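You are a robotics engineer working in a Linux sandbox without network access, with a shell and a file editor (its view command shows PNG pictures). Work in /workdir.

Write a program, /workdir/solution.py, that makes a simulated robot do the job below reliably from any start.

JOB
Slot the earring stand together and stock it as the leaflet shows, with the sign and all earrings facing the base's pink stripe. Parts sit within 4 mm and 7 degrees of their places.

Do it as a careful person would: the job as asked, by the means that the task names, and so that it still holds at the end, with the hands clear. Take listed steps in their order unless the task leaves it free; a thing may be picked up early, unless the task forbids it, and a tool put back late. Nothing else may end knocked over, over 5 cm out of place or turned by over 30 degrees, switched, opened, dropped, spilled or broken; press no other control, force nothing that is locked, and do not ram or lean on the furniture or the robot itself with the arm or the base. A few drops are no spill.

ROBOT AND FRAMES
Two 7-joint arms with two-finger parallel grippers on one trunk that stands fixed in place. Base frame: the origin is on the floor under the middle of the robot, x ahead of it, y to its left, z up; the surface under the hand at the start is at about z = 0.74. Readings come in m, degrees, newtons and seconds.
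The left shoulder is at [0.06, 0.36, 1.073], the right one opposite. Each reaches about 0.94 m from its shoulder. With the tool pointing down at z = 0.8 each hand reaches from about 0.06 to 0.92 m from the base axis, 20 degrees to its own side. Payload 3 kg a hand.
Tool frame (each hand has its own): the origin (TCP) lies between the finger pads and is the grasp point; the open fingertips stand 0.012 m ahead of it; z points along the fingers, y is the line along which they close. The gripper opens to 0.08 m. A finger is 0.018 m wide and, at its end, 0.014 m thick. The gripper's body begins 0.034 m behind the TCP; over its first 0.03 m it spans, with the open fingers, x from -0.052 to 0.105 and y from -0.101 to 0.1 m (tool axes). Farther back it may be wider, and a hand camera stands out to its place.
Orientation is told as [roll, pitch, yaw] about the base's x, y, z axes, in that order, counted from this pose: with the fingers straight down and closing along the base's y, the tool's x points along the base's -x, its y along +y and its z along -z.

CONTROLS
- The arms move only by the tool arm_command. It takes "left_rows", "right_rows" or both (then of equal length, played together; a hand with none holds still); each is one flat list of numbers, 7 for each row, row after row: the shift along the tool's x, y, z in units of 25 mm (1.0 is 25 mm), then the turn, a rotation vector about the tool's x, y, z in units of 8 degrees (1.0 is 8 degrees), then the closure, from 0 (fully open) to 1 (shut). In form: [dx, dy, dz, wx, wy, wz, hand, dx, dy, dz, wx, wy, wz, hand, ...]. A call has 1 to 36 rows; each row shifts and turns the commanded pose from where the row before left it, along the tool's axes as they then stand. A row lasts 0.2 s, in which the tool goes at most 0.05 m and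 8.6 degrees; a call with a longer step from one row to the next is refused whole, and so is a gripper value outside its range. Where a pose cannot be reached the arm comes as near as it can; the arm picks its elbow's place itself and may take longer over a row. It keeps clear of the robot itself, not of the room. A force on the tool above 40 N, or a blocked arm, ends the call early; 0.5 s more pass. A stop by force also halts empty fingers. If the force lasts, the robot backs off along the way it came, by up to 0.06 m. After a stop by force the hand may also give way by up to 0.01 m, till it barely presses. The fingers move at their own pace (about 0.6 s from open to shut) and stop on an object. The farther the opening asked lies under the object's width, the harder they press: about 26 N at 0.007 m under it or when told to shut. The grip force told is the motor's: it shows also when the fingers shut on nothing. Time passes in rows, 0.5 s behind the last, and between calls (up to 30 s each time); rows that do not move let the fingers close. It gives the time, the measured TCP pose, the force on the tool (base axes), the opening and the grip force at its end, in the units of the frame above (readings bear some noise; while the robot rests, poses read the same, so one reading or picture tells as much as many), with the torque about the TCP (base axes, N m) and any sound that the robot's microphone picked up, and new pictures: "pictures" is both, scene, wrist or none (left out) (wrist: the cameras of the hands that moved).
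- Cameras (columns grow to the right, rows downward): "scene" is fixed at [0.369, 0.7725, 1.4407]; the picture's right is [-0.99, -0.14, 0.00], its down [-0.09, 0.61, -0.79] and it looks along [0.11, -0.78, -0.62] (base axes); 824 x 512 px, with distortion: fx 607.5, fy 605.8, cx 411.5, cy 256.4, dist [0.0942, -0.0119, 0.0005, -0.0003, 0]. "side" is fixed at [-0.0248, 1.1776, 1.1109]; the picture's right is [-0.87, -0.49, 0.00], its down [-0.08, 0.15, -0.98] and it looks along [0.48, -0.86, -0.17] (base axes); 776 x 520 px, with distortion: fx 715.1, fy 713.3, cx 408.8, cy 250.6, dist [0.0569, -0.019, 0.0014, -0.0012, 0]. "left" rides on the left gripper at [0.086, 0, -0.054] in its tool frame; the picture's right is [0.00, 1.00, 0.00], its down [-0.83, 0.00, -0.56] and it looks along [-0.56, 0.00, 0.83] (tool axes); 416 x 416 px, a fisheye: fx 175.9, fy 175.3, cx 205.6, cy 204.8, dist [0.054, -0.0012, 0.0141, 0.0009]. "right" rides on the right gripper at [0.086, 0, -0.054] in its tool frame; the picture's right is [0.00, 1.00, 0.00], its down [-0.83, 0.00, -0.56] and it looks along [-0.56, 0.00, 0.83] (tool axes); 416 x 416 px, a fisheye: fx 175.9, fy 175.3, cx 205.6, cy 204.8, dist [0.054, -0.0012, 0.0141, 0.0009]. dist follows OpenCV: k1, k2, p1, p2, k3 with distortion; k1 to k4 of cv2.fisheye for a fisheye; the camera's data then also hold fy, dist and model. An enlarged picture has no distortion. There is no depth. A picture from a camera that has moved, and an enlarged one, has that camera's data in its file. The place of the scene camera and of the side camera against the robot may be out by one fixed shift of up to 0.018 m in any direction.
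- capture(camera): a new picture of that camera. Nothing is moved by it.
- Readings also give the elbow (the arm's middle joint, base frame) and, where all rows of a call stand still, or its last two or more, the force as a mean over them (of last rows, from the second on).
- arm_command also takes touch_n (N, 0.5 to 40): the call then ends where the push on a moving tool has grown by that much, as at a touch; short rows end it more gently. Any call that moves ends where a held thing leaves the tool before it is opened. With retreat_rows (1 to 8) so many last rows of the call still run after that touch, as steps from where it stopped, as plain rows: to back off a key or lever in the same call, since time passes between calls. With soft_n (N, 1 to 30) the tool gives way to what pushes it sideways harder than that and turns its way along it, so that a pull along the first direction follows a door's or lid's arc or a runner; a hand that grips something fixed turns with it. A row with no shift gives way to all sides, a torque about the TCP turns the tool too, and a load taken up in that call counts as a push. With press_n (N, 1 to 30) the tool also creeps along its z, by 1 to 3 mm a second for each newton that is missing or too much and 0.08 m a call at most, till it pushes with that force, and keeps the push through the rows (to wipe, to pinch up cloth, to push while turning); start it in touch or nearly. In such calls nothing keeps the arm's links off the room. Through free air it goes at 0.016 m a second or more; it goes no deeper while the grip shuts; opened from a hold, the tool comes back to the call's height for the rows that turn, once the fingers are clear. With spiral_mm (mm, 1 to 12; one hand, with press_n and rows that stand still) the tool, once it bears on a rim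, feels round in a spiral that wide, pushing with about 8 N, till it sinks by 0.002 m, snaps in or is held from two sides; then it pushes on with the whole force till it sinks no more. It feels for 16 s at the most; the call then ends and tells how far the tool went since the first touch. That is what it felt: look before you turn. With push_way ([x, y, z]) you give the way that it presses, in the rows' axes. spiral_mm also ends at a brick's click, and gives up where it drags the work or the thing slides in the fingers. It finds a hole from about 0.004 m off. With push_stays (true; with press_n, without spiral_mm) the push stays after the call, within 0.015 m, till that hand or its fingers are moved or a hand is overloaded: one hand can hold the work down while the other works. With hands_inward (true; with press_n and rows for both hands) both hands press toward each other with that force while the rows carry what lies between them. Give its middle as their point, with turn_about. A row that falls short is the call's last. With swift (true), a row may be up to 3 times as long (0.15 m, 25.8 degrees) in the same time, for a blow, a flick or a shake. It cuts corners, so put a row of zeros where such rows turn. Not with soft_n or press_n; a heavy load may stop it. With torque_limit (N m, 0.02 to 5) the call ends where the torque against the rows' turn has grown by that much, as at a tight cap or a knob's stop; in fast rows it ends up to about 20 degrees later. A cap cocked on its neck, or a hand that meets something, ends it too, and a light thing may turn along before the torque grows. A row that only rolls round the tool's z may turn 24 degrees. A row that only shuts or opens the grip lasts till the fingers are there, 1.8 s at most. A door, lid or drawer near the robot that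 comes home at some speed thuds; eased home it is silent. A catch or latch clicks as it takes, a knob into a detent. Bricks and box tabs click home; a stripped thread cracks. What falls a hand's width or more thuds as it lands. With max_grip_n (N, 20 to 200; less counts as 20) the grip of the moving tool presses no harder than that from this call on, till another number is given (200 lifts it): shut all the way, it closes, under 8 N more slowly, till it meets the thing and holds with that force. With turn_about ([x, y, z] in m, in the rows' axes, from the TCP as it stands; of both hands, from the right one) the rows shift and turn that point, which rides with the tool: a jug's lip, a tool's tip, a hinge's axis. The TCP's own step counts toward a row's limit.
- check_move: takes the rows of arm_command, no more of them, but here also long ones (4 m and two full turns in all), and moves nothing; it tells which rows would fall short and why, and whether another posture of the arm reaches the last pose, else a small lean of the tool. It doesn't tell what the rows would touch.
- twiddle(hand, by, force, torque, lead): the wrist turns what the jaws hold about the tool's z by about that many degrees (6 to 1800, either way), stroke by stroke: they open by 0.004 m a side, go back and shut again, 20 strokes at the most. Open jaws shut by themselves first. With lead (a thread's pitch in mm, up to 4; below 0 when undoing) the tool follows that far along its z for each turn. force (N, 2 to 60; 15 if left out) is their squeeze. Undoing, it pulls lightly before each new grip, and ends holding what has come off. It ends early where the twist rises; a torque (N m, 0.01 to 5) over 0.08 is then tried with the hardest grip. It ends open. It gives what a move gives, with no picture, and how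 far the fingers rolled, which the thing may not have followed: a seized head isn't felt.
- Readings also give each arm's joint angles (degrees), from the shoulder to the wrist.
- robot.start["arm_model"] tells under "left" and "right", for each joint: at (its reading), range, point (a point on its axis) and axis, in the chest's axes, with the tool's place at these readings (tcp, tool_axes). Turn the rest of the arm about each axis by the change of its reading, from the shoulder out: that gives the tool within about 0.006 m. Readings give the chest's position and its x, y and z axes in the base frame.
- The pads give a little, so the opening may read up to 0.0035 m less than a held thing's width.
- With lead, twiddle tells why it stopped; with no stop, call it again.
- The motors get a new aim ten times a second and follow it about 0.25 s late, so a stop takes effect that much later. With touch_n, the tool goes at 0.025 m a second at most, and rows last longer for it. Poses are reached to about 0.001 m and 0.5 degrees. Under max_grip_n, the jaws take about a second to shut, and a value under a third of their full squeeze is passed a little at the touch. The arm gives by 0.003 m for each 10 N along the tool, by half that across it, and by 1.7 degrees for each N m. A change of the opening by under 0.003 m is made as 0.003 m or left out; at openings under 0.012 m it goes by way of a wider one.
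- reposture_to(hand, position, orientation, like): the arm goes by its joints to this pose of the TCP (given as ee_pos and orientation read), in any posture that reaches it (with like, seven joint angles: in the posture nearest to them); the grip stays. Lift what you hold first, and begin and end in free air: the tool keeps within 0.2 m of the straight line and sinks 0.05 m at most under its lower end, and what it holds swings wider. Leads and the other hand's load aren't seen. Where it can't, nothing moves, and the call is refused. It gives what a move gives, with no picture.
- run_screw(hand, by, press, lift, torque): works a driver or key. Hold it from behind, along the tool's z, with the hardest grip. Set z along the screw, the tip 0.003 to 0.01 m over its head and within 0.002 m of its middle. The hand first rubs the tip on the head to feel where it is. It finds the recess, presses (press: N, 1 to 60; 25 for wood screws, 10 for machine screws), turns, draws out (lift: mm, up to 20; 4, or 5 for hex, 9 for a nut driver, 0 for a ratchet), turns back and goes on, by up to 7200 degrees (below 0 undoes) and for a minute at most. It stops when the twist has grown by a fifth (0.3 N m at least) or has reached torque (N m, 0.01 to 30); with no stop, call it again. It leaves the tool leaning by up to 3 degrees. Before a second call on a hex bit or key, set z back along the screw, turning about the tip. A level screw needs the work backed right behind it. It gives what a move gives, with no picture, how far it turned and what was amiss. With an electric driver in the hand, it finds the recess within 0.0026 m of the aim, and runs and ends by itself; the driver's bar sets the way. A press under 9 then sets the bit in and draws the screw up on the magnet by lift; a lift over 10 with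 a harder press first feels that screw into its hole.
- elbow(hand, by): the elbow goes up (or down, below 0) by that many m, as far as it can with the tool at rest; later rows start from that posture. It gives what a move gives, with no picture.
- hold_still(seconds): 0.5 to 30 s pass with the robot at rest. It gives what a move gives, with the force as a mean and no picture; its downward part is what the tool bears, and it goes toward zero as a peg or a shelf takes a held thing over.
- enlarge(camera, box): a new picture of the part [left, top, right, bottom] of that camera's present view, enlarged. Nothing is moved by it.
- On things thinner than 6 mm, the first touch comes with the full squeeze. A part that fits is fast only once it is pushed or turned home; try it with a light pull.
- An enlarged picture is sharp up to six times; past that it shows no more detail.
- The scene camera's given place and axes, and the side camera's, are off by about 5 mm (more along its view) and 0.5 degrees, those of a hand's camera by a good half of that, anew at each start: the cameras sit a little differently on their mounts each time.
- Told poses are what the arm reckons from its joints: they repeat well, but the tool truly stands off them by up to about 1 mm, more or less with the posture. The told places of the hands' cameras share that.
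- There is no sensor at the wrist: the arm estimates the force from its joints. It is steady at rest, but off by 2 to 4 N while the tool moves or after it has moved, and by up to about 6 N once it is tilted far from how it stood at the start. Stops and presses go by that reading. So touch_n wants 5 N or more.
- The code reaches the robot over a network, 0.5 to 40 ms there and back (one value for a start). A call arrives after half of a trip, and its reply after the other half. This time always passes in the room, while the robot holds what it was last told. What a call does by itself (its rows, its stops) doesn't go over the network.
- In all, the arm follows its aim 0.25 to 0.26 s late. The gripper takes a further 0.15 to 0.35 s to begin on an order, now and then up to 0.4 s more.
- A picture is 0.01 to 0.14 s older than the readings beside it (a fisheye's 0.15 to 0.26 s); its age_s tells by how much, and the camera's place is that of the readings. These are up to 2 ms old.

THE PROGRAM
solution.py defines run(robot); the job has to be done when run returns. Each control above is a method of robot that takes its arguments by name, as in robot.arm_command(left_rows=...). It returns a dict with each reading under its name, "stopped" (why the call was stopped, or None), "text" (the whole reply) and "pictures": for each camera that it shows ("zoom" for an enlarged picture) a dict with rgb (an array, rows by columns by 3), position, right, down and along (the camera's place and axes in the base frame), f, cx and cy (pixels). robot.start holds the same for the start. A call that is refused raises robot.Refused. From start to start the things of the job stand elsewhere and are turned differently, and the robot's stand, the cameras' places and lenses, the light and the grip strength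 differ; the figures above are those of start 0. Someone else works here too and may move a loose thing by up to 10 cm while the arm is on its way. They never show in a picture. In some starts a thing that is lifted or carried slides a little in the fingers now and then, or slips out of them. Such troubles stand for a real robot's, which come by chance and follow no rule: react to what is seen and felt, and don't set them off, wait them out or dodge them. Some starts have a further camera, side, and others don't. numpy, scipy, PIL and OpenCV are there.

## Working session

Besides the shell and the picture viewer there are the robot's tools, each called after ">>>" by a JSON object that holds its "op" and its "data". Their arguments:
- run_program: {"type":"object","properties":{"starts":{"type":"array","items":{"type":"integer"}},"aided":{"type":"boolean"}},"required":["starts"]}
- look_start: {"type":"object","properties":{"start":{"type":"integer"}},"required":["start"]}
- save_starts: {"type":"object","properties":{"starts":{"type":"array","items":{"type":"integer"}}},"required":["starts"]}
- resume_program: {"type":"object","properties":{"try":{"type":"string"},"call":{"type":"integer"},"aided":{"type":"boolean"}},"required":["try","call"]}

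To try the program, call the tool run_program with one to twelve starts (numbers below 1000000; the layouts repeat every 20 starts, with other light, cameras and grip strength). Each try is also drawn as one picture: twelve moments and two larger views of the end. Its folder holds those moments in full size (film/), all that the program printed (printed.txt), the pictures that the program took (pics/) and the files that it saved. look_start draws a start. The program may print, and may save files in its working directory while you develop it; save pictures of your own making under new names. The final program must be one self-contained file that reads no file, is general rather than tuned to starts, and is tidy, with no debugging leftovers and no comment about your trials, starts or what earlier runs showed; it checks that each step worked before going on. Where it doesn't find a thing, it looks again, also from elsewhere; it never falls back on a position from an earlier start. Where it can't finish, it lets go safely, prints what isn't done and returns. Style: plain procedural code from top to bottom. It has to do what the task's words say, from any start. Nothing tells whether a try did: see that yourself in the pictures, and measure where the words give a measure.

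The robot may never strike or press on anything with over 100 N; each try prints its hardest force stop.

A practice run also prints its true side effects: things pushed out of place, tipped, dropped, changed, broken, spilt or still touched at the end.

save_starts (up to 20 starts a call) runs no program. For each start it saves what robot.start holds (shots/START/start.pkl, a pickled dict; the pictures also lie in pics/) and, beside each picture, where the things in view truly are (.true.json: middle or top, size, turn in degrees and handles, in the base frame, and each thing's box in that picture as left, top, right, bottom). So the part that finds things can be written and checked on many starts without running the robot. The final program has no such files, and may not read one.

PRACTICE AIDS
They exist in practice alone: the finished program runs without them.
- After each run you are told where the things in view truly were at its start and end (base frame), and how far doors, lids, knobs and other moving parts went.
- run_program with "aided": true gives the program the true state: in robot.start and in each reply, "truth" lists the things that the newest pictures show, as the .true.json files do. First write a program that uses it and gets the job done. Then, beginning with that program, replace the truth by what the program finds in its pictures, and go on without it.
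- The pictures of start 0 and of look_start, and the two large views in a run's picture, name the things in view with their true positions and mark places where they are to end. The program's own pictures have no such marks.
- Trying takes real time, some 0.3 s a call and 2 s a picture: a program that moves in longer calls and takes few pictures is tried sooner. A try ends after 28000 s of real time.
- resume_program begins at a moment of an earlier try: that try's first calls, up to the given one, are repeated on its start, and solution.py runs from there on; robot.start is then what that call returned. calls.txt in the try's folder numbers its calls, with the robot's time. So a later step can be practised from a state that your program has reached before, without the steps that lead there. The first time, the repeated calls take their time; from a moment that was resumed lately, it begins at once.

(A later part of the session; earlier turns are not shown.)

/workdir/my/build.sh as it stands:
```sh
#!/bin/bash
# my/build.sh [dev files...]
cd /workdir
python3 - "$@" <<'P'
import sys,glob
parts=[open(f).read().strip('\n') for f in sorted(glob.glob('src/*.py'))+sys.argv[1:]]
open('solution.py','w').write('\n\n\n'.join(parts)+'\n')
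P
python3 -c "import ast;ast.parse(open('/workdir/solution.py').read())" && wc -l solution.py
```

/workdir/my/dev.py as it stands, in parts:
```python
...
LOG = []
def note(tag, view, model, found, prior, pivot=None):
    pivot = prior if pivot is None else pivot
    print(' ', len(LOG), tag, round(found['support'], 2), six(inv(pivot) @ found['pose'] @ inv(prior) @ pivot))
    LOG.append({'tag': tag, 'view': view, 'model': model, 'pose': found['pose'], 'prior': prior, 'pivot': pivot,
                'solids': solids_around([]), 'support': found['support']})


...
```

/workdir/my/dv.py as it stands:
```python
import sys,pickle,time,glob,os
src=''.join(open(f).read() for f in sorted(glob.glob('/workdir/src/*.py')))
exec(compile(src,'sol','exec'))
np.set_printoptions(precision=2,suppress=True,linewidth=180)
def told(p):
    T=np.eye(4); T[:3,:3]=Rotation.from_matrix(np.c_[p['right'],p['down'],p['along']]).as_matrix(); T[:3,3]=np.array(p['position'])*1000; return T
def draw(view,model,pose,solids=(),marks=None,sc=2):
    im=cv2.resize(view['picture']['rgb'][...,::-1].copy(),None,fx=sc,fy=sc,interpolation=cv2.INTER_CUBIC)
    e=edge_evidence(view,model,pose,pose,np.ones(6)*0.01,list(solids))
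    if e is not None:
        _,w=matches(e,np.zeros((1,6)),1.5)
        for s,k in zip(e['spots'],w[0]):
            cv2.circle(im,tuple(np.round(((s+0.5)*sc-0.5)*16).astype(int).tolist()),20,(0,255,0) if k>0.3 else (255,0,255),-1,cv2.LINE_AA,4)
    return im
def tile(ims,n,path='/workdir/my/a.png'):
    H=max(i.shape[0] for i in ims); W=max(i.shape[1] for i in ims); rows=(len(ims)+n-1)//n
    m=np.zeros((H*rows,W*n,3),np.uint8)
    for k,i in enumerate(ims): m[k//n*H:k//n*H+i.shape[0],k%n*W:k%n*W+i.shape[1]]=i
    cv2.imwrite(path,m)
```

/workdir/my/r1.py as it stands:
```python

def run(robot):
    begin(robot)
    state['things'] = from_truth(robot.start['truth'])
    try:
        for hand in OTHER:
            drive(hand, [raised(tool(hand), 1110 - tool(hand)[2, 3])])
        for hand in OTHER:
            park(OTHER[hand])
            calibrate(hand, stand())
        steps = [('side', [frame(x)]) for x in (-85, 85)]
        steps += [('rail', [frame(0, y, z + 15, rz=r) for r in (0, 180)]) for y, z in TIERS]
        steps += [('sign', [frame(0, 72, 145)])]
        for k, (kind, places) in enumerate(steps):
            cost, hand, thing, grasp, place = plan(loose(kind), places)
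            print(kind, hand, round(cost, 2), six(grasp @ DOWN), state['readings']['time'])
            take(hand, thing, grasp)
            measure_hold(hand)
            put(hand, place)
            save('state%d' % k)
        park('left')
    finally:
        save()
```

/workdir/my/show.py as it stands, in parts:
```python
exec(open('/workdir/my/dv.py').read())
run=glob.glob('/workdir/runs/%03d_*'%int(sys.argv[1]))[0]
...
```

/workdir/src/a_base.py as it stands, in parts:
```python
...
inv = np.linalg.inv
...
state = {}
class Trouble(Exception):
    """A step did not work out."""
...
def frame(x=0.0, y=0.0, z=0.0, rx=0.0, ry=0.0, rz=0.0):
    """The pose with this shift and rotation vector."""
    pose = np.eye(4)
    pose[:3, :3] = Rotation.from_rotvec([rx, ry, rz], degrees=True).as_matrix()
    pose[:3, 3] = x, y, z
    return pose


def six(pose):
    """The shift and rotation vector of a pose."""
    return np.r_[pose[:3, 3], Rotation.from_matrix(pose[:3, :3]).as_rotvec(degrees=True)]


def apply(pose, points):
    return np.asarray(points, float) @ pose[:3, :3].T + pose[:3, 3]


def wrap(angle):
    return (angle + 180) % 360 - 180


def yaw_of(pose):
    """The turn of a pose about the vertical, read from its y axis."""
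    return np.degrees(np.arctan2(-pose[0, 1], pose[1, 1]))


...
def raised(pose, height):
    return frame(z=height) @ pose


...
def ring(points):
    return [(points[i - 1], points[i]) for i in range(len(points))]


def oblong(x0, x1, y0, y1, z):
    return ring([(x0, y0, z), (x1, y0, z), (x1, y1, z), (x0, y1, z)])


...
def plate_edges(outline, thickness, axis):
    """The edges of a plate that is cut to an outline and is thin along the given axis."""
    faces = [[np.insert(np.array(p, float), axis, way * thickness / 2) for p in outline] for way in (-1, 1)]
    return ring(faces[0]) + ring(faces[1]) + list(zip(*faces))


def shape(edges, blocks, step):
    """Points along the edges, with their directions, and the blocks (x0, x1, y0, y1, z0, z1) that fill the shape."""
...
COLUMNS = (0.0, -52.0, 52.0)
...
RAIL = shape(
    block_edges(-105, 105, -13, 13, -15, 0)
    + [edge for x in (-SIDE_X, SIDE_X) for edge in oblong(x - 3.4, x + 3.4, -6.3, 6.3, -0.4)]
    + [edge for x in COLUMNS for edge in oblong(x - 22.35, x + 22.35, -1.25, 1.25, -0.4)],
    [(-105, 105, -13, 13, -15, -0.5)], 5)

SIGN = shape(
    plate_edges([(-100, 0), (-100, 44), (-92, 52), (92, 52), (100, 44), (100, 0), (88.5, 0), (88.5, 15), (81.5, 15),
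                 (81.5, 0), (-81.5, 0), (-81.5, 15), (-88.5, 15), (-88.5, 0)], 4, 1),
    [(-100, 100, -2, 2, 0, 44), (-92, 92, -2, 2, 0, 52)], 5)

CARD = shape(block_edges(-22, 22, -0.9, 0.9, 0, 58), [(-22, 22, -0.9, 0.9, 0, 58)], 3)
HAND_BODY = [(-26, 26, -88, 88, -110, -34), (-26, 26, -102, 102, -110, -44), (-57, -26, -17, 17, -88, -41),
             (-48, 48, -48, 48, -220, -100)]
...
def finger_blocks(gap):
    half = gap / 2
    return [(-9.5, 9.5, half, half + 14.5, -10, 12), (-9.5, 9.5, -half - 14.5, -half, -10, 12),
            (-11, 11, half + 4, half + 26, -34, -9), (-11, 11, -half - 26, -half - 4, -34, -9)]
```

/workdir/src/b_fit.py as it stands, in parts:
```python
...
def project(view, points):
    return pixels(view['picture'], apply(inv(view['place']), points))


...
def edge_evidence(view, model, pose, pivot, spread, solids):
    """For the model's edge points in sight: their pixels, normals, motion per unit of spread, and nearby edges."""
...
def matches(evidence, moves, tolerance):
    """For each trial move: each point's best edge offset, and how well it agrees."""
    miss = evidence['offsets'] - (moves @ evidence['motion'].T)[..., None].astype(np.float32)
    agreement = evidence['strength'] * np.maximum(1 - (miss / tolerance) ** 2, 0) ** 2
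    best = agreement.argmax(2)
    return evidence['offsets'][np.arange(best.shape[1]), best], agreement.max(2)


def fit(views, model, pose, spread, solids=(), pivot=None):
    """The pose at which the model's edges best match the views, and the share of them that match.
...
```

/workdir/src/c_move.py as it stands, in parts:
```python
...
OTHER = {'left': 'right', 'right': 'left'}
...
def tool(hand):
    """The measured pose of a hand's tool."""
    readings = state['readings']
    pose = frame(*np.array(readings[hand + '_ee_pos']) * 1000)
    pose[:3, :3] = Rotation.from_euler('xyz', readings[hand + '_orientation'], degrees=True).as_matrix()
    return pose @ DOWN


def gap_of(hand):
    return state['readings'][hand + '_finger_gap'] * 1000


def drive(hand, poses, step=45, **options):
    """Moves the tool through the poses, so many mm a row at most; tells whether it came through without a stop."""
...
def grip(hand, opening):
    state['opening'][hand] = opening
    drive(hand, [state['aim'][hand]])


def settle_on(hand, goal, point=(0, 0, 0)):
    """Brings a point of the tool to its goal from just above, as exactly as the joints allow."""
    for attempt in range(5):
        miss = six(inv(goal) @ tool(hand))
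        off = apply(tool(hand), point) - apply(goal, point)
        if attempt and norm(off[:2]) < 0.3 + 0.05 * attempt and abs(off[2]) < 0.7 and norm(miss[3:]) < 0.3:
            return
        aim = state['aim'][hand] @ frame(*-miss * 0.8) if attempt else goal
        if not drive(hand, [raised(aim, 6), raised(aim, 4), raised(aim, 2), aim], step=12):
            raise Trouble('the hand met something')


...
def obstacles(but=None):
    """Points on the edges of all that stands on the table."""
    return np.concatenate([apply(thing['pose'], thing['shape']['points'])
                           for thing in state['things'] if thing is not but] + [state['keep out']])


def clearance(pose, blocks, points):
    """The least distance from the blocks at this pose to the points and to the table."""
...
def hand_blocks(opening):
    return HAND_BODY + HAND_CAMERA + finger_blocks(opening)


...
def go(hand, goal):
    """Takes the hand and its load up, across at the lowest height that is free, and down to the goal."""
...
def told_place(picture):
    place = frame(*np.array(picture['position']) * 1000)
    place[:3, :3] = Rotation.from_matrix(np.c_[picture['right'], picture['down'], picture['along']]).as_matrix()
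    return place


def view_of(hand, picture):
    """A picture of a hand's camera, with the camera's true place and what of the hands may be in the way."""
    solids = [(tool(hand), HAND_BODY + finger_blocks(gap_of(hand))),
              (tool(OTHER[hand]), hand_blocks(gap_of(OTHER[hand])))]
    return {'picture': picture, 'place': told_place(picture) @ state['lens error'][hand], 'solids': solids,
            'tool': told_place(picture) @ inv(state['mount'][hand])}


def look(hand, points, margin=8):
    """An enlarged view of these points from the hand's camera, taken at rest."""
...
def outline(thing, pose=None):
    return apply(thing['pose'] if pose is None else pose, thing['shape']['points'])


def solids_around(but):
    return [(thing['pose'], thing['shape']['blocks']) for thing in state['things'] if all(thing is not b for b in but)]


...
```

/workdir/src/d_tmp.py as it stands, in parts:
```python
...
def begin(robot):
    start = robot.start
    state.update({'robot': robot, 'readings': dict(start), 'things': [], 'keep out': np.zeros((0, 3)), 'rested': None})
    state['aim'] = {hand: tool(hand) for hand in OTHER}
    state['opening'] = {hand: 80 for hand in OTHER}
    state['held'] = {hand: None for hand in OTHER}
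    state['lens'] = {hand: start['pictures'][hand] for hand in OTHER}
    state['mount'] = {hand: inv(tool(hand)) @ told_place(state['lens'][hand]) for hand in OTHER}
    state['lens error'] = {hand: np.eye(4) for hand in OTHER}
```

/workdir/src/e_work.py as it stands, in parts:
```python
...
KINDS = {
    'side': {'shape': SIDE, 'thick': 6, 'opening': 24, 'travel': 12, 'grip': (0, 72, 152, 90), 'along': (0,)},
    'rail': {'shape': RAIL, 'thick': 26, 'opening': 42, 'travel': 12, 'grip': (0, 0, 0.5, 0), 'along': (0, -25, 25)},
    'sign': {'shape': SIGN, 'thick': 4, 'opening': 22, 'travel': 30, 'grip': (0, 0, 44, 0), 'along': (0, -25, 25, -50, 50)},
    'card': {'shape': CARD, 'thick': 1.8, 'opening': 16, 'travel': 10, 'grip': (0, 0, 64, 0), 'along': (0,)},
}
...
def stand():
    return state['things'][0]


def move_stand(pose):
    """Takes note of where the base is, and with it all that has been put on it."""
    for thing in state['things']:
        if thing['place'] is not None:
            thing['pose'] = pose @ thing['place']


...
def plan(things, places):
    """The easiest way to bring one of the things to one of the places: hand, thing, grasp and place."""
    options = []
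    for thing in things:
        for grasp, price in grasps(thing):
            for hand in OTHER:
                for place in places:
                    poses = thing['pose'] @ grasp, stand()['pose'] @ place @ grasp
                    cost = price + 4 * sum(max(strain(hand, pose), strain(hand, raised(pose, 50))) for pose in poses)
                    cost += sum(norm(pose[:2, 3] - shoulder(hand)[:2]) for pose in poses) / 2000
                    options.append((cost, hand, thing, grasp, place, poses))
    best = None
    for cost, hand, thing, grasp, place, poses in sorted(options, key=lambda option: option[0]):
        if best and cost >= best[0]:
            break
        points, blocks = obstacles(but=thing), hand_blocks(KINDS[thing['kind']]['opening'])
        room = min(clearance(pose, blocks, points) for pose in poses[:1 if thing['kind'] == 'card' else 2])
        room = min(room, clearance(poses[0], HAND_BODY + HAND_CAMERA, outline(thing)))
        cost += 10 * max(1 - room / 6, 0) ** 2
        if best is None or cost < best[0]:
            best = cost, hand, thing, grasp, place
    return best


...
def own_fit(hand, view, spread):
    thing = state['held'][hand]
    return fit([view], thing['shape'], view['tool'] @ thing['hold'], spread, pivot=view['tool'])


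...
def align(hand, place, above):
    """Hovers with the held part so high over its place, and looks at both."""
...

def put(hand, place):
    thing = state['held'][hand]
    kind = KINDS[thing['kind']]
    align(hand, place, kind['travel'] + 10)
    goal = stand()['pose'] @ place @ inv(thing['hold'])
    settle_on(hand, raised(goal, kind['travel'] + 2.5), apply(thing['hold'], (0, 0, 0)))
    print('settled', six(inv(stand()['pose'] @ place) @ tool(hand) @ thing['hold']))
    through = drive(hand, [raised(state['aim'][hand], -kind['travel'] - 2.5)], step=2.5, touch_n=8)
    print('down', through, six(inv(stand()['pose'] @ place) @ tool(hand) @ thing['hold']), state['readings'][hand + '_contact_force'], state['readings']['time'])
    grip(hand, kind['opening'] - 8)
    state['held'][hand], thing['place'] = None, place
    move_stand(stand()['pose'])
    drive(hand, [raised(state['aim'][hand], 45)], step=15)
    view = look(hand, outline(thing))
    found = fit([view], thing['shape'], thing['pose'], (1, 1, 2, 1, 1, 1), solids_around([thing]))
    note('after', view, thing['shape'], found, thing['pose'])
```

View /workdir/my/a.png

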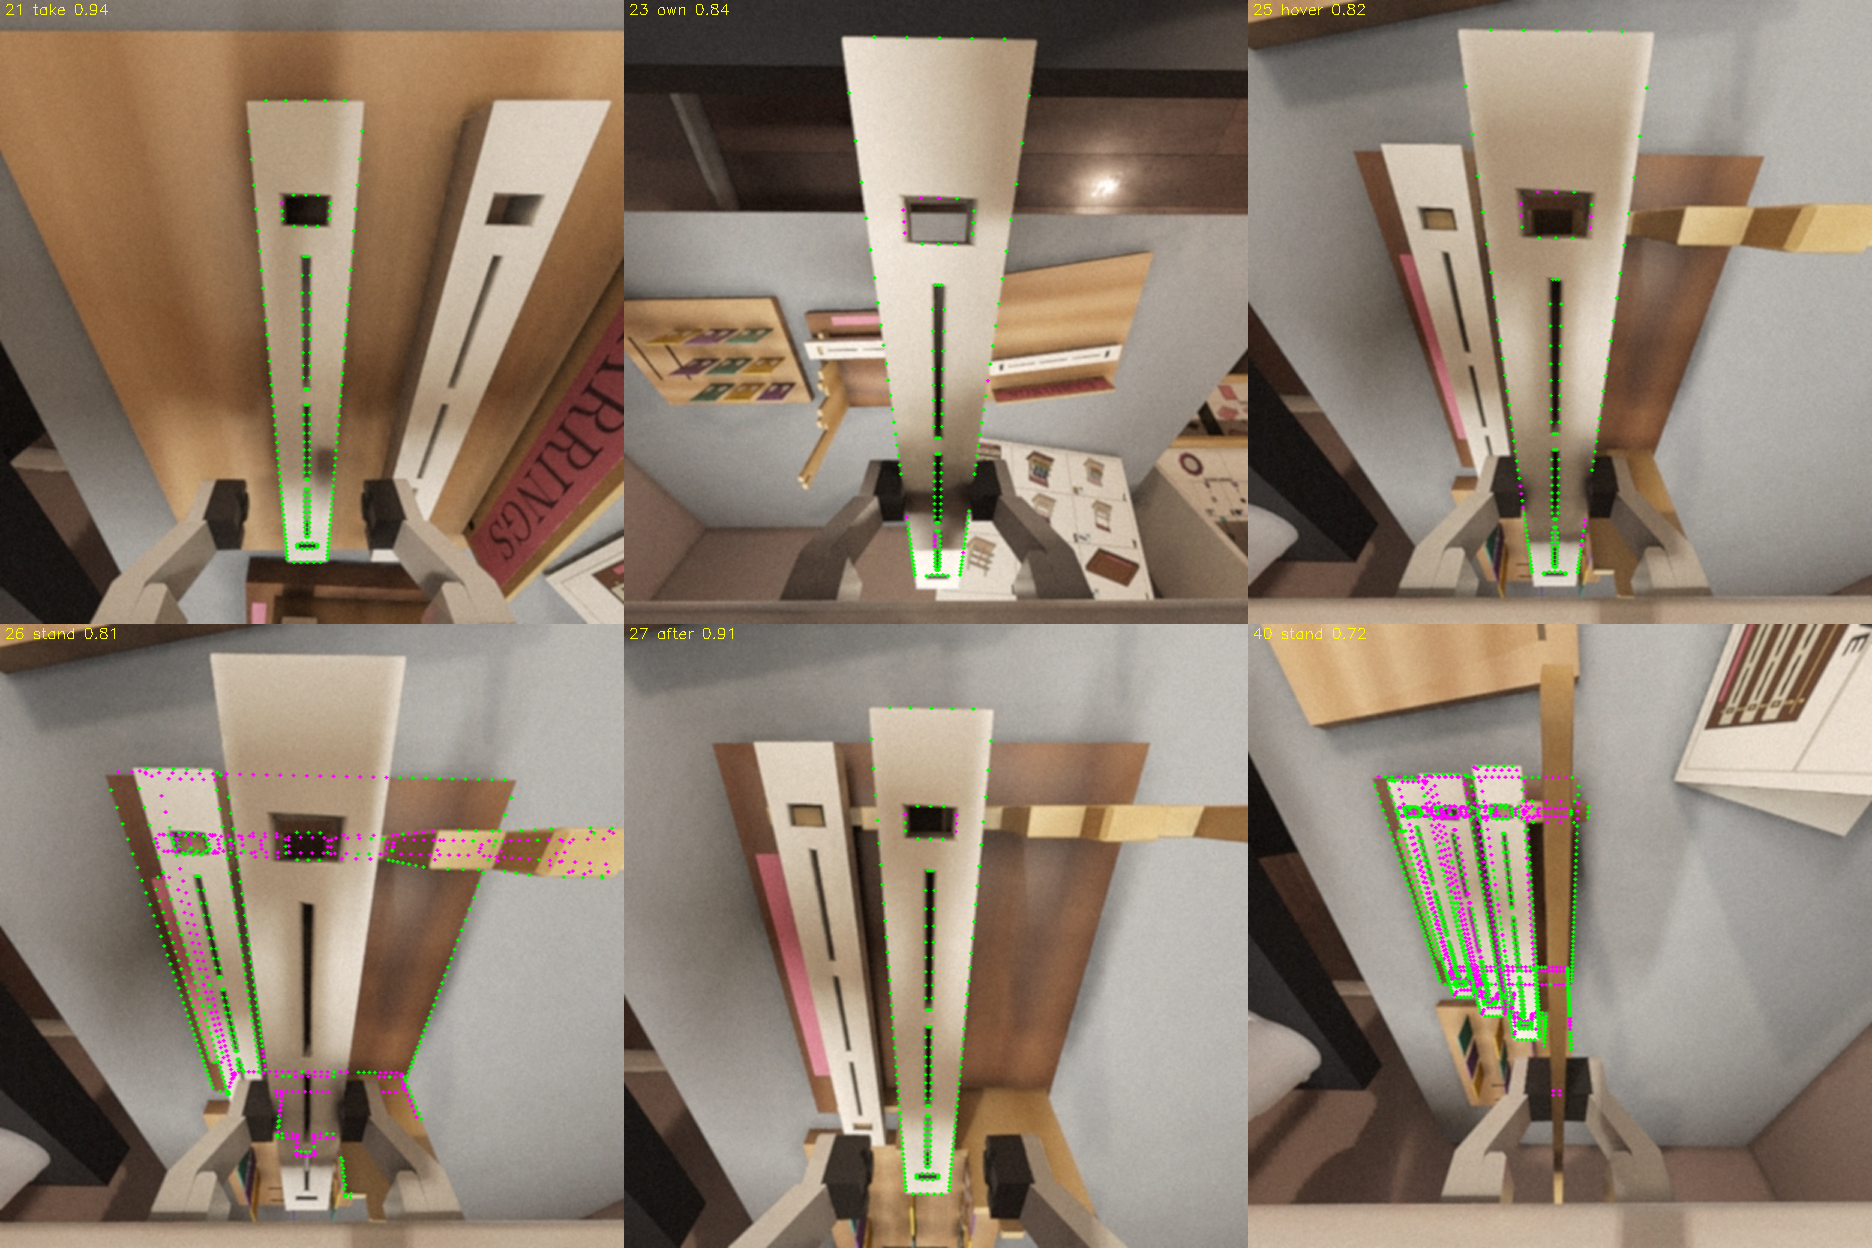

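```bash
cd /workdir && cat > my/t2.py <<'E'
exec(open('/workdir/my/dv.py').read())
L=pickle.load(open('runs/007_start0/log.pkl','rb'))
for i in (0,2,14,16,18,20,21,23,35,37):
    l=L[i]; v=l['view']; p=v['picture']; print(i,l['tag'],six(inv(v['solids'][0][0])@v['tool']),round(p['f'],1),round(p['cx'],1),round(p['cy'],1),p.get('fy'),p.get('age_s'))
def peredge(i,edges):
    l=L[i]; v=l['view']; out=[]
    for name,(a,b) in edges.items():
        m=shape([(a,b)],l['model']['blocks'],1.0)
        e=edge_evidence(v,m,l['pose'],l['pose'],np.ones(6)*0.01,[])
        if e is None: continue
        off,w=matches(e,np.zeros((1,6)),3); ok=w[0]>0.2
        if ok.sum()<3: continue
        d=np.array(b,float)-a; n=np.array([1.,0,0]) if abs(d[0])<1e-6 else np.array([0,1.,0])
        pts=e['points']; g=((project(v,apply(l['pose'],pts+0.01*n))-e['spots'])*e['normals']).sum(1)*100
        out.append(f"{name}:{np.median((off[0]/g)[ok]):+.2f}")
    print(i,l['tag'],'cam',apply(inv(l['pose']),v['place'][:3,3]),' '.join(out))
E={}
for s in (-1,1):
    E[f'end{s}']=((105*s,-12,0),(105*s,12,0)); E[f'ho{s}']=((88.4*s,-5,0),(88.4*s,5,0)); E[f'hi{s}']=((81.6*s,-5,0),(81.6*s,5,0))
    E[f'w{s}']=((-100,13*s,0),(100,13*s,0))
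    for t in (-1,1): E[f'hs{s}{t}']=((82.5*s,6.3*t,0),(87.5*s,6.3*t,0))
    for x in (22.35,29.65,74.35): E[f'e{x*s:.0f}']=((x*s,-.8,0),(x*s,.8,0))
for i in (14,16,18,20,21,23,28,30,34): peredge(i,E)
E
python3 my/t2.py
```

```text
0 take [ 0.07  0.06 -0.42  0.01 -0.05 -0.05] 230.5 208.1 315.8 None 0.245
2 own [ 0.26 -0.09  0.14  0.05 -0.04 -0.  ] 160.5 210.3 252.2 None 0.227
14 take [ 0.7   1.21 -0.24 -0.09 -0.1   0.  ] 177.6 206.8 265.8 None 0.188
16 own [ 0.2  -0.06 -0.21  0.07 -0.    0.06] 120.5 258.2 258.2 None 0.208
18 hover [ 1.04  0.91 -0.08 -0.08 -0.09  0.09] 158.5 208.0 257.9 None 0.212
20 after [ 0.91  0.9  -0.01 -0.1  -0.01  0.11] 195.3 208.1 268.0 None 0.196
21 take [ 0.79  0.7  -0.26 -0.09 -0.11  0.04] 180.2 204.6 265.4 None 0.204
23 own [ 0.3   0.11 -0.06 -0.02 -0.01  0.1 ] 157.8 210.3 259.1 None 0.19
35 take [ 0.71  1.07 -0.08 -0.03 -0.02  0.05] 194.2 202.4 250.9 None 0.192
37 own [ 0.17 -0.02 -0.49  0.04 -0.02  0.06] 164.3 209.2 238.2 None 0.21
14 take cam [-83.04   0.9   86.92] end-1:+0.03 ho-1:-0.05 hi-1:-0.06 w-1:-0.05 hs-1-1:+0.09 hs-11:-0.15 e-22:-0.04 e-30:-0.34 e-74:-0.01 end1:-0.55 ho1:-1.06 hi1:-0.04 w1:+0.04 hs1-1:+0.37 hs11:-0.18 e22:-0.51 e30:-0.49 e74:-0.78
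16 own cam [-83.1    0.23  52.35] end-1:+0.01 ho-1:-0.21 hi-1:+0.07 w-1:-0.03 hs-1-1:+0.33 hs-11:-0.15 e-22:-0.09 e-30:-0.62 e-74:-0.10 w1:-0.02 e22:-0.72 e74:-1.13
18 hover cam [-82.98   0.43  52.44] end-1:+0.00 ho-1:-0.23 hi-1:-0.15 w-1:-0.01 hs-1-1:-0.10 hs-11:-0.37 e-22:-0.04 e-30:-0.46 e-74:-0.09 hi1:-0.88 w1:+0.04 e22:-0.92 e30:+1.42 e74:-1.23
20 after cam [-83.46   0.66  96.17] end-1:+0.05 ho-1:-0.11 hi-1:+0.02 w-1:-0.08 hs-1-1:+0.04 hs-11:-0.10 e-22:-0.12 e-30:-0.39 e-74:-0.08 end1:-0.34 ho1:-1.13 hi1:+0.11 w1:+0.13 hs1-1:+0.07 hs11:-0.15 e22:-0.74 e30:-0.53 e74:-0.62
21 take cam [-84.29   0.25  86.31] end-1:+0.04 ho-1:-0.04 hi-1:-0.09 w-1:-0.03 hs-1-1:+0.22 hs-11:-0.28 e-22:-0.05 e-30:-0.29 e-74:-0.06 end1:-0.28 ho1:-1.38 hi1:-0.06 w1:+0.06 hs1-1:+0.22 hs11:-0.17 e22:-0.49 e30:-0.56 e74:-0.76
23 own cam [-84.12   0.01  52.32] end-1:+0.00 ho-1:-0.20 hi-1:+0.04 w-1:-0.01 hs-1-1:+0.47 hs-11:-0.06 e-22:+0.03 e-30:-0.65 e-74:-0.10 hi1:-0.89 w1:-0.01 e22:-0.96 e30:-0.44 e74:-1.35
28 take cam [-83.85   2.27  84.28] end-1:+0.03 ho-1:-0.05 hi-1:-0.18 w-1:-0.04 hs-1-1:+0.16 hs-11:-0.27 e-22:-0.04 e-30:-0.37 e-74:+0.04 end1:-0.10 ho1:-1.56 hi1:-0.34 w1:+0.07 hs1-1:+0.11 hs11:-0.08 e22:-0.45 e30:-0.42 e74:-1.00
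30 own cam [-84.06   0.45  50.68] end-1:+0.00 ho-1:-0.18 hi-1:+0.03 w-1:-0.01 hs-1-1:+0.50 hs-11:-0.28 e-22:+0.05 e-30:-0.79 e-74:-0.11 w1:-0.02 e22:-0.93 e30:+0.36 e74:-1.12
34 after cam [-84.53   1.3   94.39] end-1:+0.05 ho-1:-0.14 hi-1:+0.01 w-1:-0.12 hs-1-1:-0.01 hs-11:-0.10 e-22:-0.10 e-30:-0.60 e-74:-0.04 end1:-0.44 ho1:-0.78 hi1:+0.56 w1:+0.10 hs1-1:-0.09 hs11:-0.06 e22:-0.74 e30:-0.52 e74:-0.54
```

```bash
cd /workdir && cat > my/t3.py <<'E'
exec(open('/workdir/my/dv.py').read())
L=pickle.load(open('runs/007_start0/log.pkl','rb'))
seen=set()
for i,l in enumerate(L):
    v=l['view']; T=v['solids'][0][0]; C=told(v['picture'])
    if id(v) in seen: continue
    seen.add(id(v))
    M=inv(T)@C
    print(i,l['tag'],T[:3,3],round(yaw_of(T)),'mount',M[:3,3],six(M)[3:],'basediff',C[:3,3]-apply(T,(86,0,-54)))
E
python3 my/t3.py
```

```text
0 take [ 551.5 -437.4  959.3] 1 mount [ 85.91   0.1  -54.15] [-26.82 -26.87  86.94] basediff [0.09 0.1  0.15]
1 far [ 379.2  343.  1130.8] -90 mount [ 85.69   0.96 -54.45] [-26.89 -26.81  87.06] basediff [0.96 0.15 0.53]
2 own [ 431.2   -0.2 1152.7] 0 mount [ 86.1    0.05 -53.6 ] [-26.77 -26.91  86.97] basediff [-0.1   0.05 -0.4 ]
4 hover [561.   -2.4 934.8] 2 mount [ 86.17   0.26 -53.9 ] [-26.75 -26.89  87.  ] basediff [-0.17  0.25 -0.1 ]
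6 after [558.7  -1.8 957.4] 2 mount [ 86.07   0.28 -53.75] [-26.81 -26.89  87.  ] basediff [-0.07  0.28 -0.25]
7 take [ 553.3 -487.2  959.2] 1 mount [ 85.82  -0.04 -54.1 ] [-26.76 -26.79  86.99] basediff [ 0.18 -0.03  0.1 ]
8 far [ 379.1  343.2 1130.7] -90 mount [ 85.61   0.86 -54.52] [-26.89 -26.81  87.06] basediff [0.86 0.15 0.63]
9 own [ 430.3   -0.3 1151.9] 0 mount [ 86.11  -0.16 -54.2 ] [-26.82 -26.84  86.94] basediff [-0.11 -0.16  0.2 ]
11 hover [ 563.9 -172.   934.7] 1 mount [ 85.83   0.31 -53.6 ] [-26.79 -26.82  87.  ] basediff [ 0.16  0.31 -0.4 ]
13 after [ 564.  -171.1  956.8] 2 mount [ 85.75   0.35 -54.05] [-26.71 -26.89  87.  ] basediff [0.23 0.36 0.05]
14 take [367.5 174.4 804. ] -82 mount [ 85.99   1.02 -54.8 ] [-26.95 -26.82  86.96] basediff [1.01 0.13 0.8 ]
15 far [ 379.5 -343.9 1130.8] 90 mount [ 86.46  -0.31 -53.67] [-26.77 -26.74  87.05] basediff [ 0.31 -0.05 -0.57]
16 own [ 380.4   -0.3 1065.3] 0 mount [ 85.4  -0.  -54.9] [-26.74 -26.89  86.98] basediff [0.6 0.  0.9]
18 hover [445.5 -87.9 816.7] -88 mount [ 86.32   0.86 -54.65] [-26.91 -26.85  87.04] basediff [0.85 0.35 0.65]
20 after [444.  -88.9 839.7] -88 mount [ 86.11   0.86 -54.7 ] [-26.87 -26.78  87.08] basediff [0.85 0.14 0.7 ]
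21 take [421.5 183.2 803.8] -82 mount [ 86.09   0.56 -54.8 ] [-26.95 -26.84  86.99] basediff [0.54 0.17 0.8 ]
22 far [ 379.5 -343.9 1130.8] 90 mount [ 86.46  -0.31 -53.67] [-26.77 -26.75  87.05] basediff [ 0.31 -0.05 -0.57]
23 own [ 379.7    0.1 1065.4] 0 mount [ 85.5    0.14 -54.75] [-26.8  -26.84  87.04] basediff [0.49 0.14 0.75]
25 hover [488.5 -86.4 852. ] -88 mount [ 86.23   0.89 -54.66] [-26.92 -26.76  86.98] basediff [0.89 0.27 0.65]
27 after [488.6 -86.  887.1] -89 mount [ 86.22   1.03 -54.46] [-26.86 -26.89  87.01] basediff [1.03 0.25 0.45]
28 take [477.7 191.  802.2] -82 mount [ 86.3    0.61 -54.55] [-26.88 -26.85  86.93] basediff [0.57 0.38 0.55]
29 far [ 379.5 -343.9 1130.8] 90 mount [ 86.46  -0.31 -53.67] [-26.77 -26.75  87.05] basediff [ 0.31 -0.05 -0.57]
30 own [ 380.4    1.2 1064. ] 0 mount [ 85.59   0.06 -54.75] [-26.82 -26.83  86.96] basediff [0.42 0.06 0.75]
32 hover [531.4 -85.3 885.7] -89 mount [ 86.04   0.97 -54.73] [-26.86 -26.77  86.98] basediff [0.98 0.08 0.72]
34 after [530.2 -86.2 908.1] -89 mount [ 86.19   1.18 -54.81] [-26.91 -26.76  87.04] basediff [1.18 0.22 0.8 ]
35 take [530.4 199.8 820.6] -82 mount [ 85.92   1.02 -54.75] [-26.83 -26.82  87.  ] basediff [1.02 0.07 0.75]
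36 far [ 379.4 -344.  1130.8] 90 mount [ 86.46  -0.41 -53.67] [-26.77 -26.75  87.05] basediff [ 0.41 -0.05 -0.57]
37 own [ 380.2    2.  1078.6] 0 mount [ 85.39   0.02 -55.16] [-26.77 -26.88  86.99] basediff [0.62 0.03 1.15]
39 hover [563.4 -85.5 987.4] -89 mount [ 86.02   0.89 -54.81] [-26.91 -26.73  86.98] basediff [0.89 0.05 0.81]
41 after [ 562.7  -85.4 1007.2] -89 mount [ 86.42   0.87 -54.9 ] [-26.95 -26.8   86.97] basediff [0.86 0.45 0.9 ]
```

```bash
cd /workdir && cat > my/t3.py <<'E'
exec(open('/workdir/my/dv.py').read())
import types
M=[]
for n in range(20):
    s=pickle.load(open(f'shots/{n}/start.pkl','rb')); begin(types.SimpleNamespace(start=s))
    print(n,six(state['mount']['left']),six(state['mount']['right']),s['pictures']['left']['f'],s['pictures']['right']['f'])
    M+=[six(state['mount'][h]) for h in OTHER]
print(np.mean(M,0),np.std(M,0))
E
python3 my/t3.py; python3 -c "
import json;print(open('/workdir/start0/pics/000_left.json').read())"
```

```text
0 [ 85.2   -0.1  -54.7  -26.8  -26.82  86.95] [ 85.8    0.1  -53.8  -26.78 -26.84  87.  ] 175.9 175.9
1 [ 86.4    0.75 -54.7  -26.83 -26.73  87.14] [ 86.3    0.   -53.9  -26.85 -26.72  87.1 ] 175.9 175.9
2 [ 86.9    0.1  -54.8  -26.81 -26.8   87.03] [ 86.7   -0.2  -54.   -26.77 -26.83  87.02] 175.9 175.9
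3 [ 85.3   -0.2  -55.   -26.74 -26.79  87.01] [ 85.7    0.2  -54.2  -26.77 -26.75  87.02] 175.9 175.9
4 [ 85.8    0.8  -54.7  -26.79 -26.81  87.15] [ 86.1    0.3  -54.1  -26.79 -26.79  87.16] 175.9 175.9
5 [ 85.2    0.35 -54.7  -26.87 -26.87  87.11] [ 85.91   0.31 -53.75 -26.85 -26.86  87.12] 175.9 175.9
6 [ 85.9   -1.05 -55.   -26.85 -26.77  87.15] [ 85.8   -0.34 -54.   -26.89 -26.81  87.09] 175.9 175.9
7 [ 86.5   -1.05 -55.05 -26.79 -26.76  87.  ] [ 86.2   -0.25 -53.8  -26.74 -26.73  87.07] 175.9 175.9
8 [ 85.8   -0.8  -54.45 -26.85 -26.86  87.08] [ 86.09  -0.5  -54.05 -26.83 -26.9   87.05] 175.9 175.9
9 [ 85.6   -1.1  -54.9  -26.77 -26.76  86.97] [ 86.1   -0.25 -53.7  -26.78 -26.82  87.03] 175.9 175.9
10 [ 85.7    0.4  -54.6  -26.81 -26.71  86.99] [ 86.     0.1  -54.   -26.87 -26.76  86.95] 175.9 175.9
11 [ 87.1    0.3  -54.8  -26.75 -26.77  87.07] [ 86.59  -0.25 -53.65 -26.75 -26.78  86.98] 175.9 175.9
12 [ 87.     0.61 -54.8  -26.83 -26.83  87.06] [ 86.51   0.11 -53.95 -26.89 -26.76  87.06] 175.9 175.9
13 [ 86.9    0.   -54.7  -26.73 -26.7   87.13] [ 86.29  -0.4  -54.05 -26.73 -26.77  87.12] 175.9 175.9
14 [ 86.6    0.85 -54.7  -26.75 -26.73  87.15] [ 86.3    0.35 -53.9  -26.77 -26.73  87.14] 175.9 175.9
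15 [ 85.7    0.8  -55.   -26.73 -26.85  87.06] [ 86.     0.1  -54.   -26.74 -26.87  87.04] 175.9 175.9
16 [ 85.9   -0.5  -54.8  -26.8  -26.78  87.02] [ 86.    -0.1  -53.9  -26.79 -26.83  87.05] 175.9 175.9
17 [ 86.7    0.5  -54.75 -26.76 -26.82  87.09] [ 86.3    0.1  -54.   -26.73 -26.86  87.09] 175.9 175.9
18 [ 86.9    0.4  -54.7  -26.78 -26.86  87.06] [ 86.4    0.35 -53.9  -26.75 -26.89  87.08] 175.9 175.9
19 [ 86.9   -0.6  -54.9  -26.79 -26.72  87.06] [ 86.49  -0.01 -53.85 -26.79 -26.78  87.03] 175.9 175.9
[ 86.19   0.   -54.36 -26.79 -26.8   87.06] [0.49 0.49 0.45 0.05 0.05 0.06]
{"position": [0.576, 0.2094, 1.0832], "right": [-0.002, 1.0, -0.0008], "down": [0.8267, 0.0021, 0.5626], "along": [0.5626, 0.0004, -0.8267], "f": 175.9, "cx": 205.6, "cy": 204.8, "fy": 175.3, "dist": [0.054, -0.0012, 0.0141, 0.0009], "model": "fisheye", "age_s": 0.2}
```

```bash
cd /workdir && python3 - <<'E'
exec(open('/workdir/my/dv.py').read())
A=pickle.load(open('runs/005_start0/log.pkl','rb')); B=pickle.load(open('runs/006_start0/log.pkl','rb'))
print([(i,l['tag']) for i,l in enumerate(A)]); print([(i,l['tag']) for i,l in enumerate(B)])
pick=[l for l in A if l['tag'] in('side_a','side_c','sign_a','rail_a')]+[l for l in B if l['tag']=='rail'][1:2]+[l for l in B if l['tag']=='post'][1:]
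tile([cv2.resize(l['pic']['rgb'][...,::-1].copy(),None,fx=1.4,fy=1.4,interpolation=cv2.INTER_CUBIC) for l in pick],3)
E
```

```text
[(0, 'side_grasped'), (1, 'side_held'), (2, 'side_held'), (3, 'side_held'), (4, 'side_all'), (5, 'side_a'), (6, 'side_b'), (7, 'side_c'), (8, 'card_pre'), (9, 'card_held'), (10, 'card_held'), (11, 'card_held'), (12, 'card_back'), (13, 'card_edge'), (14, 'card_front'), (15, 'sign_held'), (16, 'sign_held'), (17, 'sign_held'), (18, 'sign_all'), (19, 'sign_a'), (20, 'sign_b'), (21, 'rail_held'), (22, 'rail_held'), (23, 'rail_held'), (24, 'rail_all'), (25, 'rail_a')]
[(0, 'base'), (1, 'base'), (2, 'base'), (3, 'base'), (4, 'base'), (5, 'base'), (6, 'slot'), (7, 'slot'), (8, 'slot'), (9, 'slot'), (10, 'rail'), (11, 'rail'), (12, 'rail'), (13, 'rail'), (14, 'post'), (15, 'post'), (16, 'hand0'), (17, 'hand0'), (18, 'hand1'), (19, 'hand1'), (20, 'hand2'), (21, 'hand2')]
```

View /workdir/my/a.png

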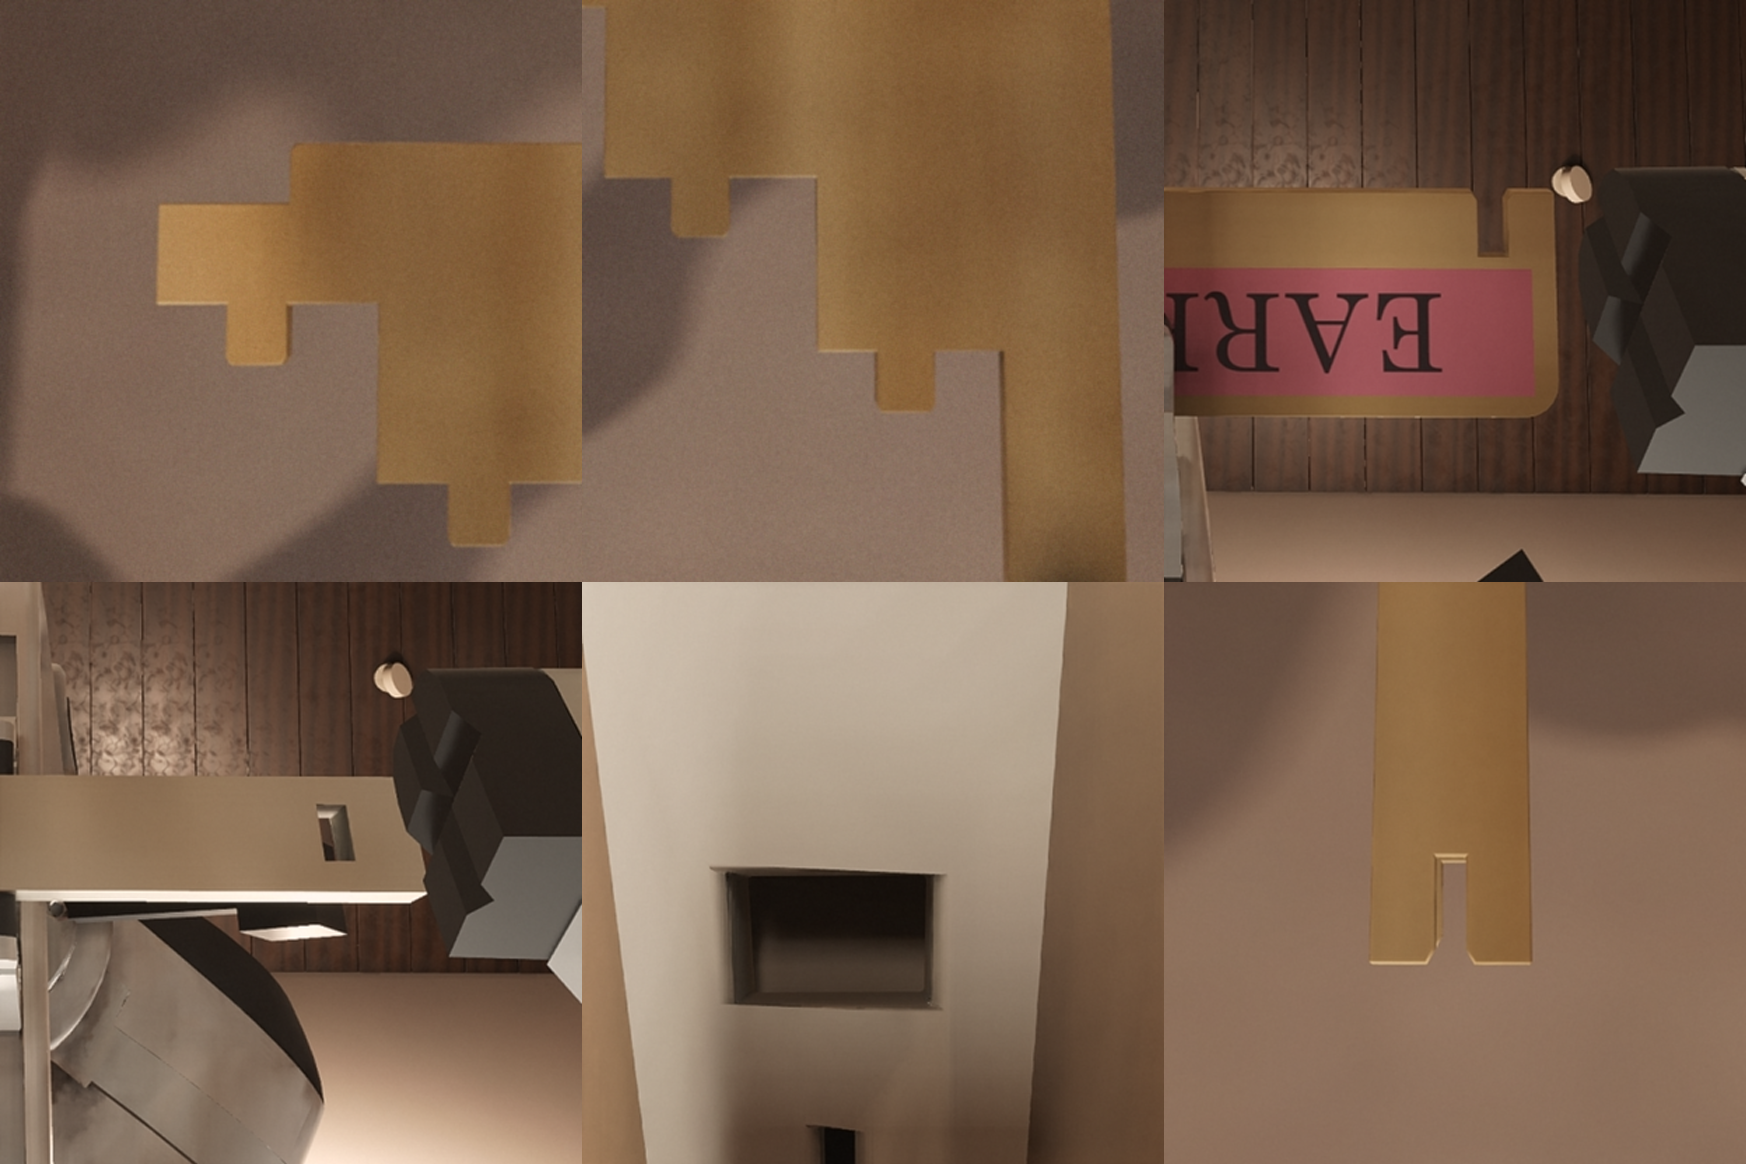

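```bash
cd /workdir && python3 - <<'E'
s=open('src/c_move.py').read()
s=s.replace("""    pose = frame(*np.array(readings[hand + '_ee_pos']) * 1000)
""","""    pose = frame(*np.array(readings[hand + '_ee_pos']) * 1000 + state['reading error'][hand])
""")
s=s.replace('''    solids = [(tool(hand), HAND_BODY + finger_blocks(gap_of(hand))),
              (tool(OTHER[hand]), hand_blocks(gap_of(OTHER[hand])))]
    return {'picture': picture, 'place': told_place(picture) @ state['lens error'][hand], 'solids': solids,
            'tool': told_place(picture) @ inv(state['mount'][hand])}
''','''    pose = told_place(picture) @ inv(state['mount'][hand])
    state['reading error'][hand] += (pose - tool(hand))[:3, 3] * 0.6
    solids = [(pose, HAND_BODY + finger_blocks(gap_of(hand))), (tool(OTHER[hand]), hand_blocks(gap_of(OTHER[hand])))]
    return {'picture': picture, 'place': told_place(picture) @ state['lens error'][hand], 'solids': solids, 'tool': pose}
''')
s=s.replace('''        aim = state['aim'][hand] @ frame(*-miss * 0.8) if attempt else goal
''','''        aim = state['aim'][hand] @ frame(*-miss * (0.8 if attempt else 1))
''').replace('''    for attempt in range(5):
        miss = six(inv(goal) @ tool(hand))
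''','''    for attempt in range(6):
        miss = six(inv(goal) @ tool(hand))
''')
open('src/c_move.py','w').write(s)
s=open('src/d_tmp.py').read()
s=s.replace("""    state['aim'] = {""","""    state['reading error'] = {hand: np.zeros(3) for hand in OTHER}
    state['aim'] = {""")
s=s.replace("""    state['lens error'] =""","""    for hand in OTHER:
        state['mount'][hand][:3, 3] = 86, 0, -54
    state['lens error'] =""")
open('src/d_tmp.py','w').write(s)
s=open('src/a_base.py').read()
s=s.replace("""    + [edge for x in COLUMNS for edge in oblong(x - 22.35, x + 22.35, -1.25, 1.25, -0.4)],""","""    + [((x - 22, y, -0.4), (x + 22, y, -0.4)) for x in COLUMNS for y in (-1.25, 1.25)],""")
s=s.replace("""SIGN = shape(
    plate_edges([(-100, 0), (-100, 44), (-92, 52), (92, 52), (100, 44), (100, 0), (88.5, 0), (88.5, 15), (81.5, 15),
                 (81.5, 0), (-81.5, 0), (-81.5, 15), (-88.5, 15), (-88.5, 0)], 4, 1),
    [(-100, 100, -2, 2, 0, 44), (-92, 92, -2, 2, 0, 52)], 5)""","""SIGN_OUTLINE = [(100, 44), (100, 0), (88.5, 0), (88.5, 15), (81.5, 15), (81.5, 0),
                (-81.5, 0), (-81.5, 15), (-88.5, 15), (-88.5, 0), (-100, 0), (-100, 44)]
SIGN = shape(
    [((a, y, b), (c, y, d)) for (a, b), (c, d) in ring(SIGN_OUTLINE)[1:] + [((-92, 52), (92, 52))] for y in (-2, 2)]
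    + [((x, -2, 45), (x, 2, 45)) for x in (-100, 100)],
    [(-100, 100, -2, 2, 0, 44), (-92, 92, -2, 2, 0, 52)], 5)""")
open('src/a_base.py','w').write(s)
s=open('src/e_work.py').read()
i=s.index("def put(hand, place):")
s=s[:i]+'''def put(hand, place):
    thing = state['held'][hand]
    kind = KINDS[thing['kind']]
    for attempt in range(4):
        align(hand, place, kind['travel'] + 10)
        goal = stand()['pose'] @ place @ inv(thing['hold'])
        settle_on(hand, raised(goal, kind['travel'] + 2.5), apply(thing['hold'], (0, 0, 0)))
        print('settled', six(inv(stand()['pose'] @ place) @ tool(hand) @ thing['hold']))
        through = drive(hand, [raised(state['aim'][hand], -kind['travel'] - 2.5)], step=2.5, touch_n=8)
        off = six(inv(stand()['pose'] @ place) @ tool(hand) @ thing['hold'])
        print('down', through, off, state['readings'][hand + '_contact_force'], state['readings']['time'])
        if off[2] < 3:
            break
    grip(hand, kind['opening'] - 8)
    state['held'][hand], thing['place'] = None, place
    move_stand(stand()['pose'])
    drive(hand, [raised(state['aim'][hand], 45)], step=15)
    view = look(hand, outline(thing))
    found = fit([view], thing['shape'], thing['pose'], (1, 1, 2, 1, 1, 1), solids_around([thing]))
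    note('after', view, thing['shape'], found, thing['pose'])


SLOT_DEPTH = 10
LOOSE = 6


def card_entry(slot, hold, lean):
    """The tool pose at which a card that leans forward by so much has its lower edge in the slot."""
    depth = min(1 + 0.4 / np.tan(np.radians(lean)), 5)
    return slot @ frame(z=-0.8, rx=lean) @ frame(z=0.8 - depth) @ inv(hold)


def card_finish(slot, hold, lean):
    """The tool pose at which the tip of the opened front finger has pushed a card upright in its slot."""
    tip = apply(hold, (0, 0, 0)) * [1, 0, 1]
    overlap = 58 - apply(inv(hold), (0, 0, 12))[2]
    return (slot @ frame(0, -0.7, 58 - SLOT_DEPTH - 3.5, rx=lean) @ frame(0, LOOSE / 2, overlap - 58) @ inv(hold))


def least_lean(pose_at, opening, points):
    for lean in np.arange(3, 35.0):
        if all(clearance(raised(pose_at(lean), up), hand_blocks(opening), points) > 2.5 for up in (0, 5, 10, 15, 25)):
            return lean
    raise Trouble('there is no room for the hand')


def put_card(hand, rail, column):
    card = state['held'][hand]
    points = obstacles(but=card)

    def slot():
        return rail['pose'] @ frame(rz=round(wrap(yaw_of(stand()['pose']) - yaw_of(rail['pose'])) / 180) * 180) @ frame(column)

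    lean = least_lean(lambda lean: card_entry(slot(), card['hold'], lean), LOOSE, points)
    go(hand, raised(card_entry(slot(), card['hold'], lean), 14))
    view = look(hand, np.r_[outline(card, tool(hand) @ card['hold']), apply(slot(), [(-60, 0, 0), (60, 0, 0)])], margin=15)
    found = own_fit(hand, view, (0.5, 0.2, 0.5, 0.2, 0.2, 0.2))
    note('hover', view, CARD, found, view['tool'] @ card['hold'], view['tool'])
    card['hold'] = inv(view['tool']) @ found['pose']
    card['pose'] = found['pose']
    found = fit([view], RAIL, rail['pose'], (1.5, 1.5, 0.7, 0.2, 0.1, 0.4), solids_around([rail]))
    note('rail', view, RAIL, found, rail['pose'])
    rail['pose'] = found['pose']
    entry = card_entry(slot(), card['hold'], lean)
    above = 2.5 - apply(inv(slot()) @ entry @ card['hold'], (0, 0, 0))[2]
    settle_on(hand, raised(entry, above), apply(card['hold'], (0, 0, 0)))
    print('lean', lean, 'settled', six(inv(slot()) @ tool(hand) @ card['hold']), state['readings'][hand + '_contact_force'])
    through = drive(hand, [raised(state['aim'][hand], -above)], step=1.5, touch_n=8)
    print('down', through, six(inv(slot()) @ tool(hand) @ card['hold']), state['readings'][hand + '_contact_force'], state['readings']['time'])
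    watch('in', slot())
    grip(hand, LOOSE)
    watch('open', slot())
    bias = inv(tool(hand)) @ state['aim'][hand]
    if lean > 4:
        last = least_lean(lambda lean: card_finish(slot(), card['hold'], lean), LOOSE, points)
        print('last lean', last, gap_of(hand))
        drive(hand, [card_finish(slot(), card['hold'], max(last, lean)) @ bias], step=2.5)
        watch('up', slot())
    state['held'][hand], card['place'] = None, inv(stand()['pose']) @ slot() @ frame(z=-SLOT_DEPTH)
    card['pose'] = slot() @ frame(z=-SLOT_DEPTH)
    drive(hand, [state['aim'][hand] @ frame(z=-35)], step=10)
    view = look(hand, outline(card))
    found = fit([view], CARD, card['pose'], (0.5, 0.5, 3, 2, 1, 0.5), solids_around([card]))
    note('after', view, CARD, found, card['pose'])
'''
open('src/e_work.py','w').write(s)
E
cat >> my/dev.py <<'E'


def watch(tag, pose):
    if WATCH:
        view = look('left', apply(pose, [(-30, -30, -10), (30, 30, 90)]), margin=2)
        print(' ', len(LOG), 'watch', tag)
        LOG.append({'tag': tag, 'view': view})


WATCH = False


def restore(robot, path):
    state.update(pickle.load(open(path, 'rb')))
    state['robot'] = robot
    state['readings'].update(robot.start)
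E
my/build.sh my/dev.py my/r1.py
```

```text
807 solution.py
```

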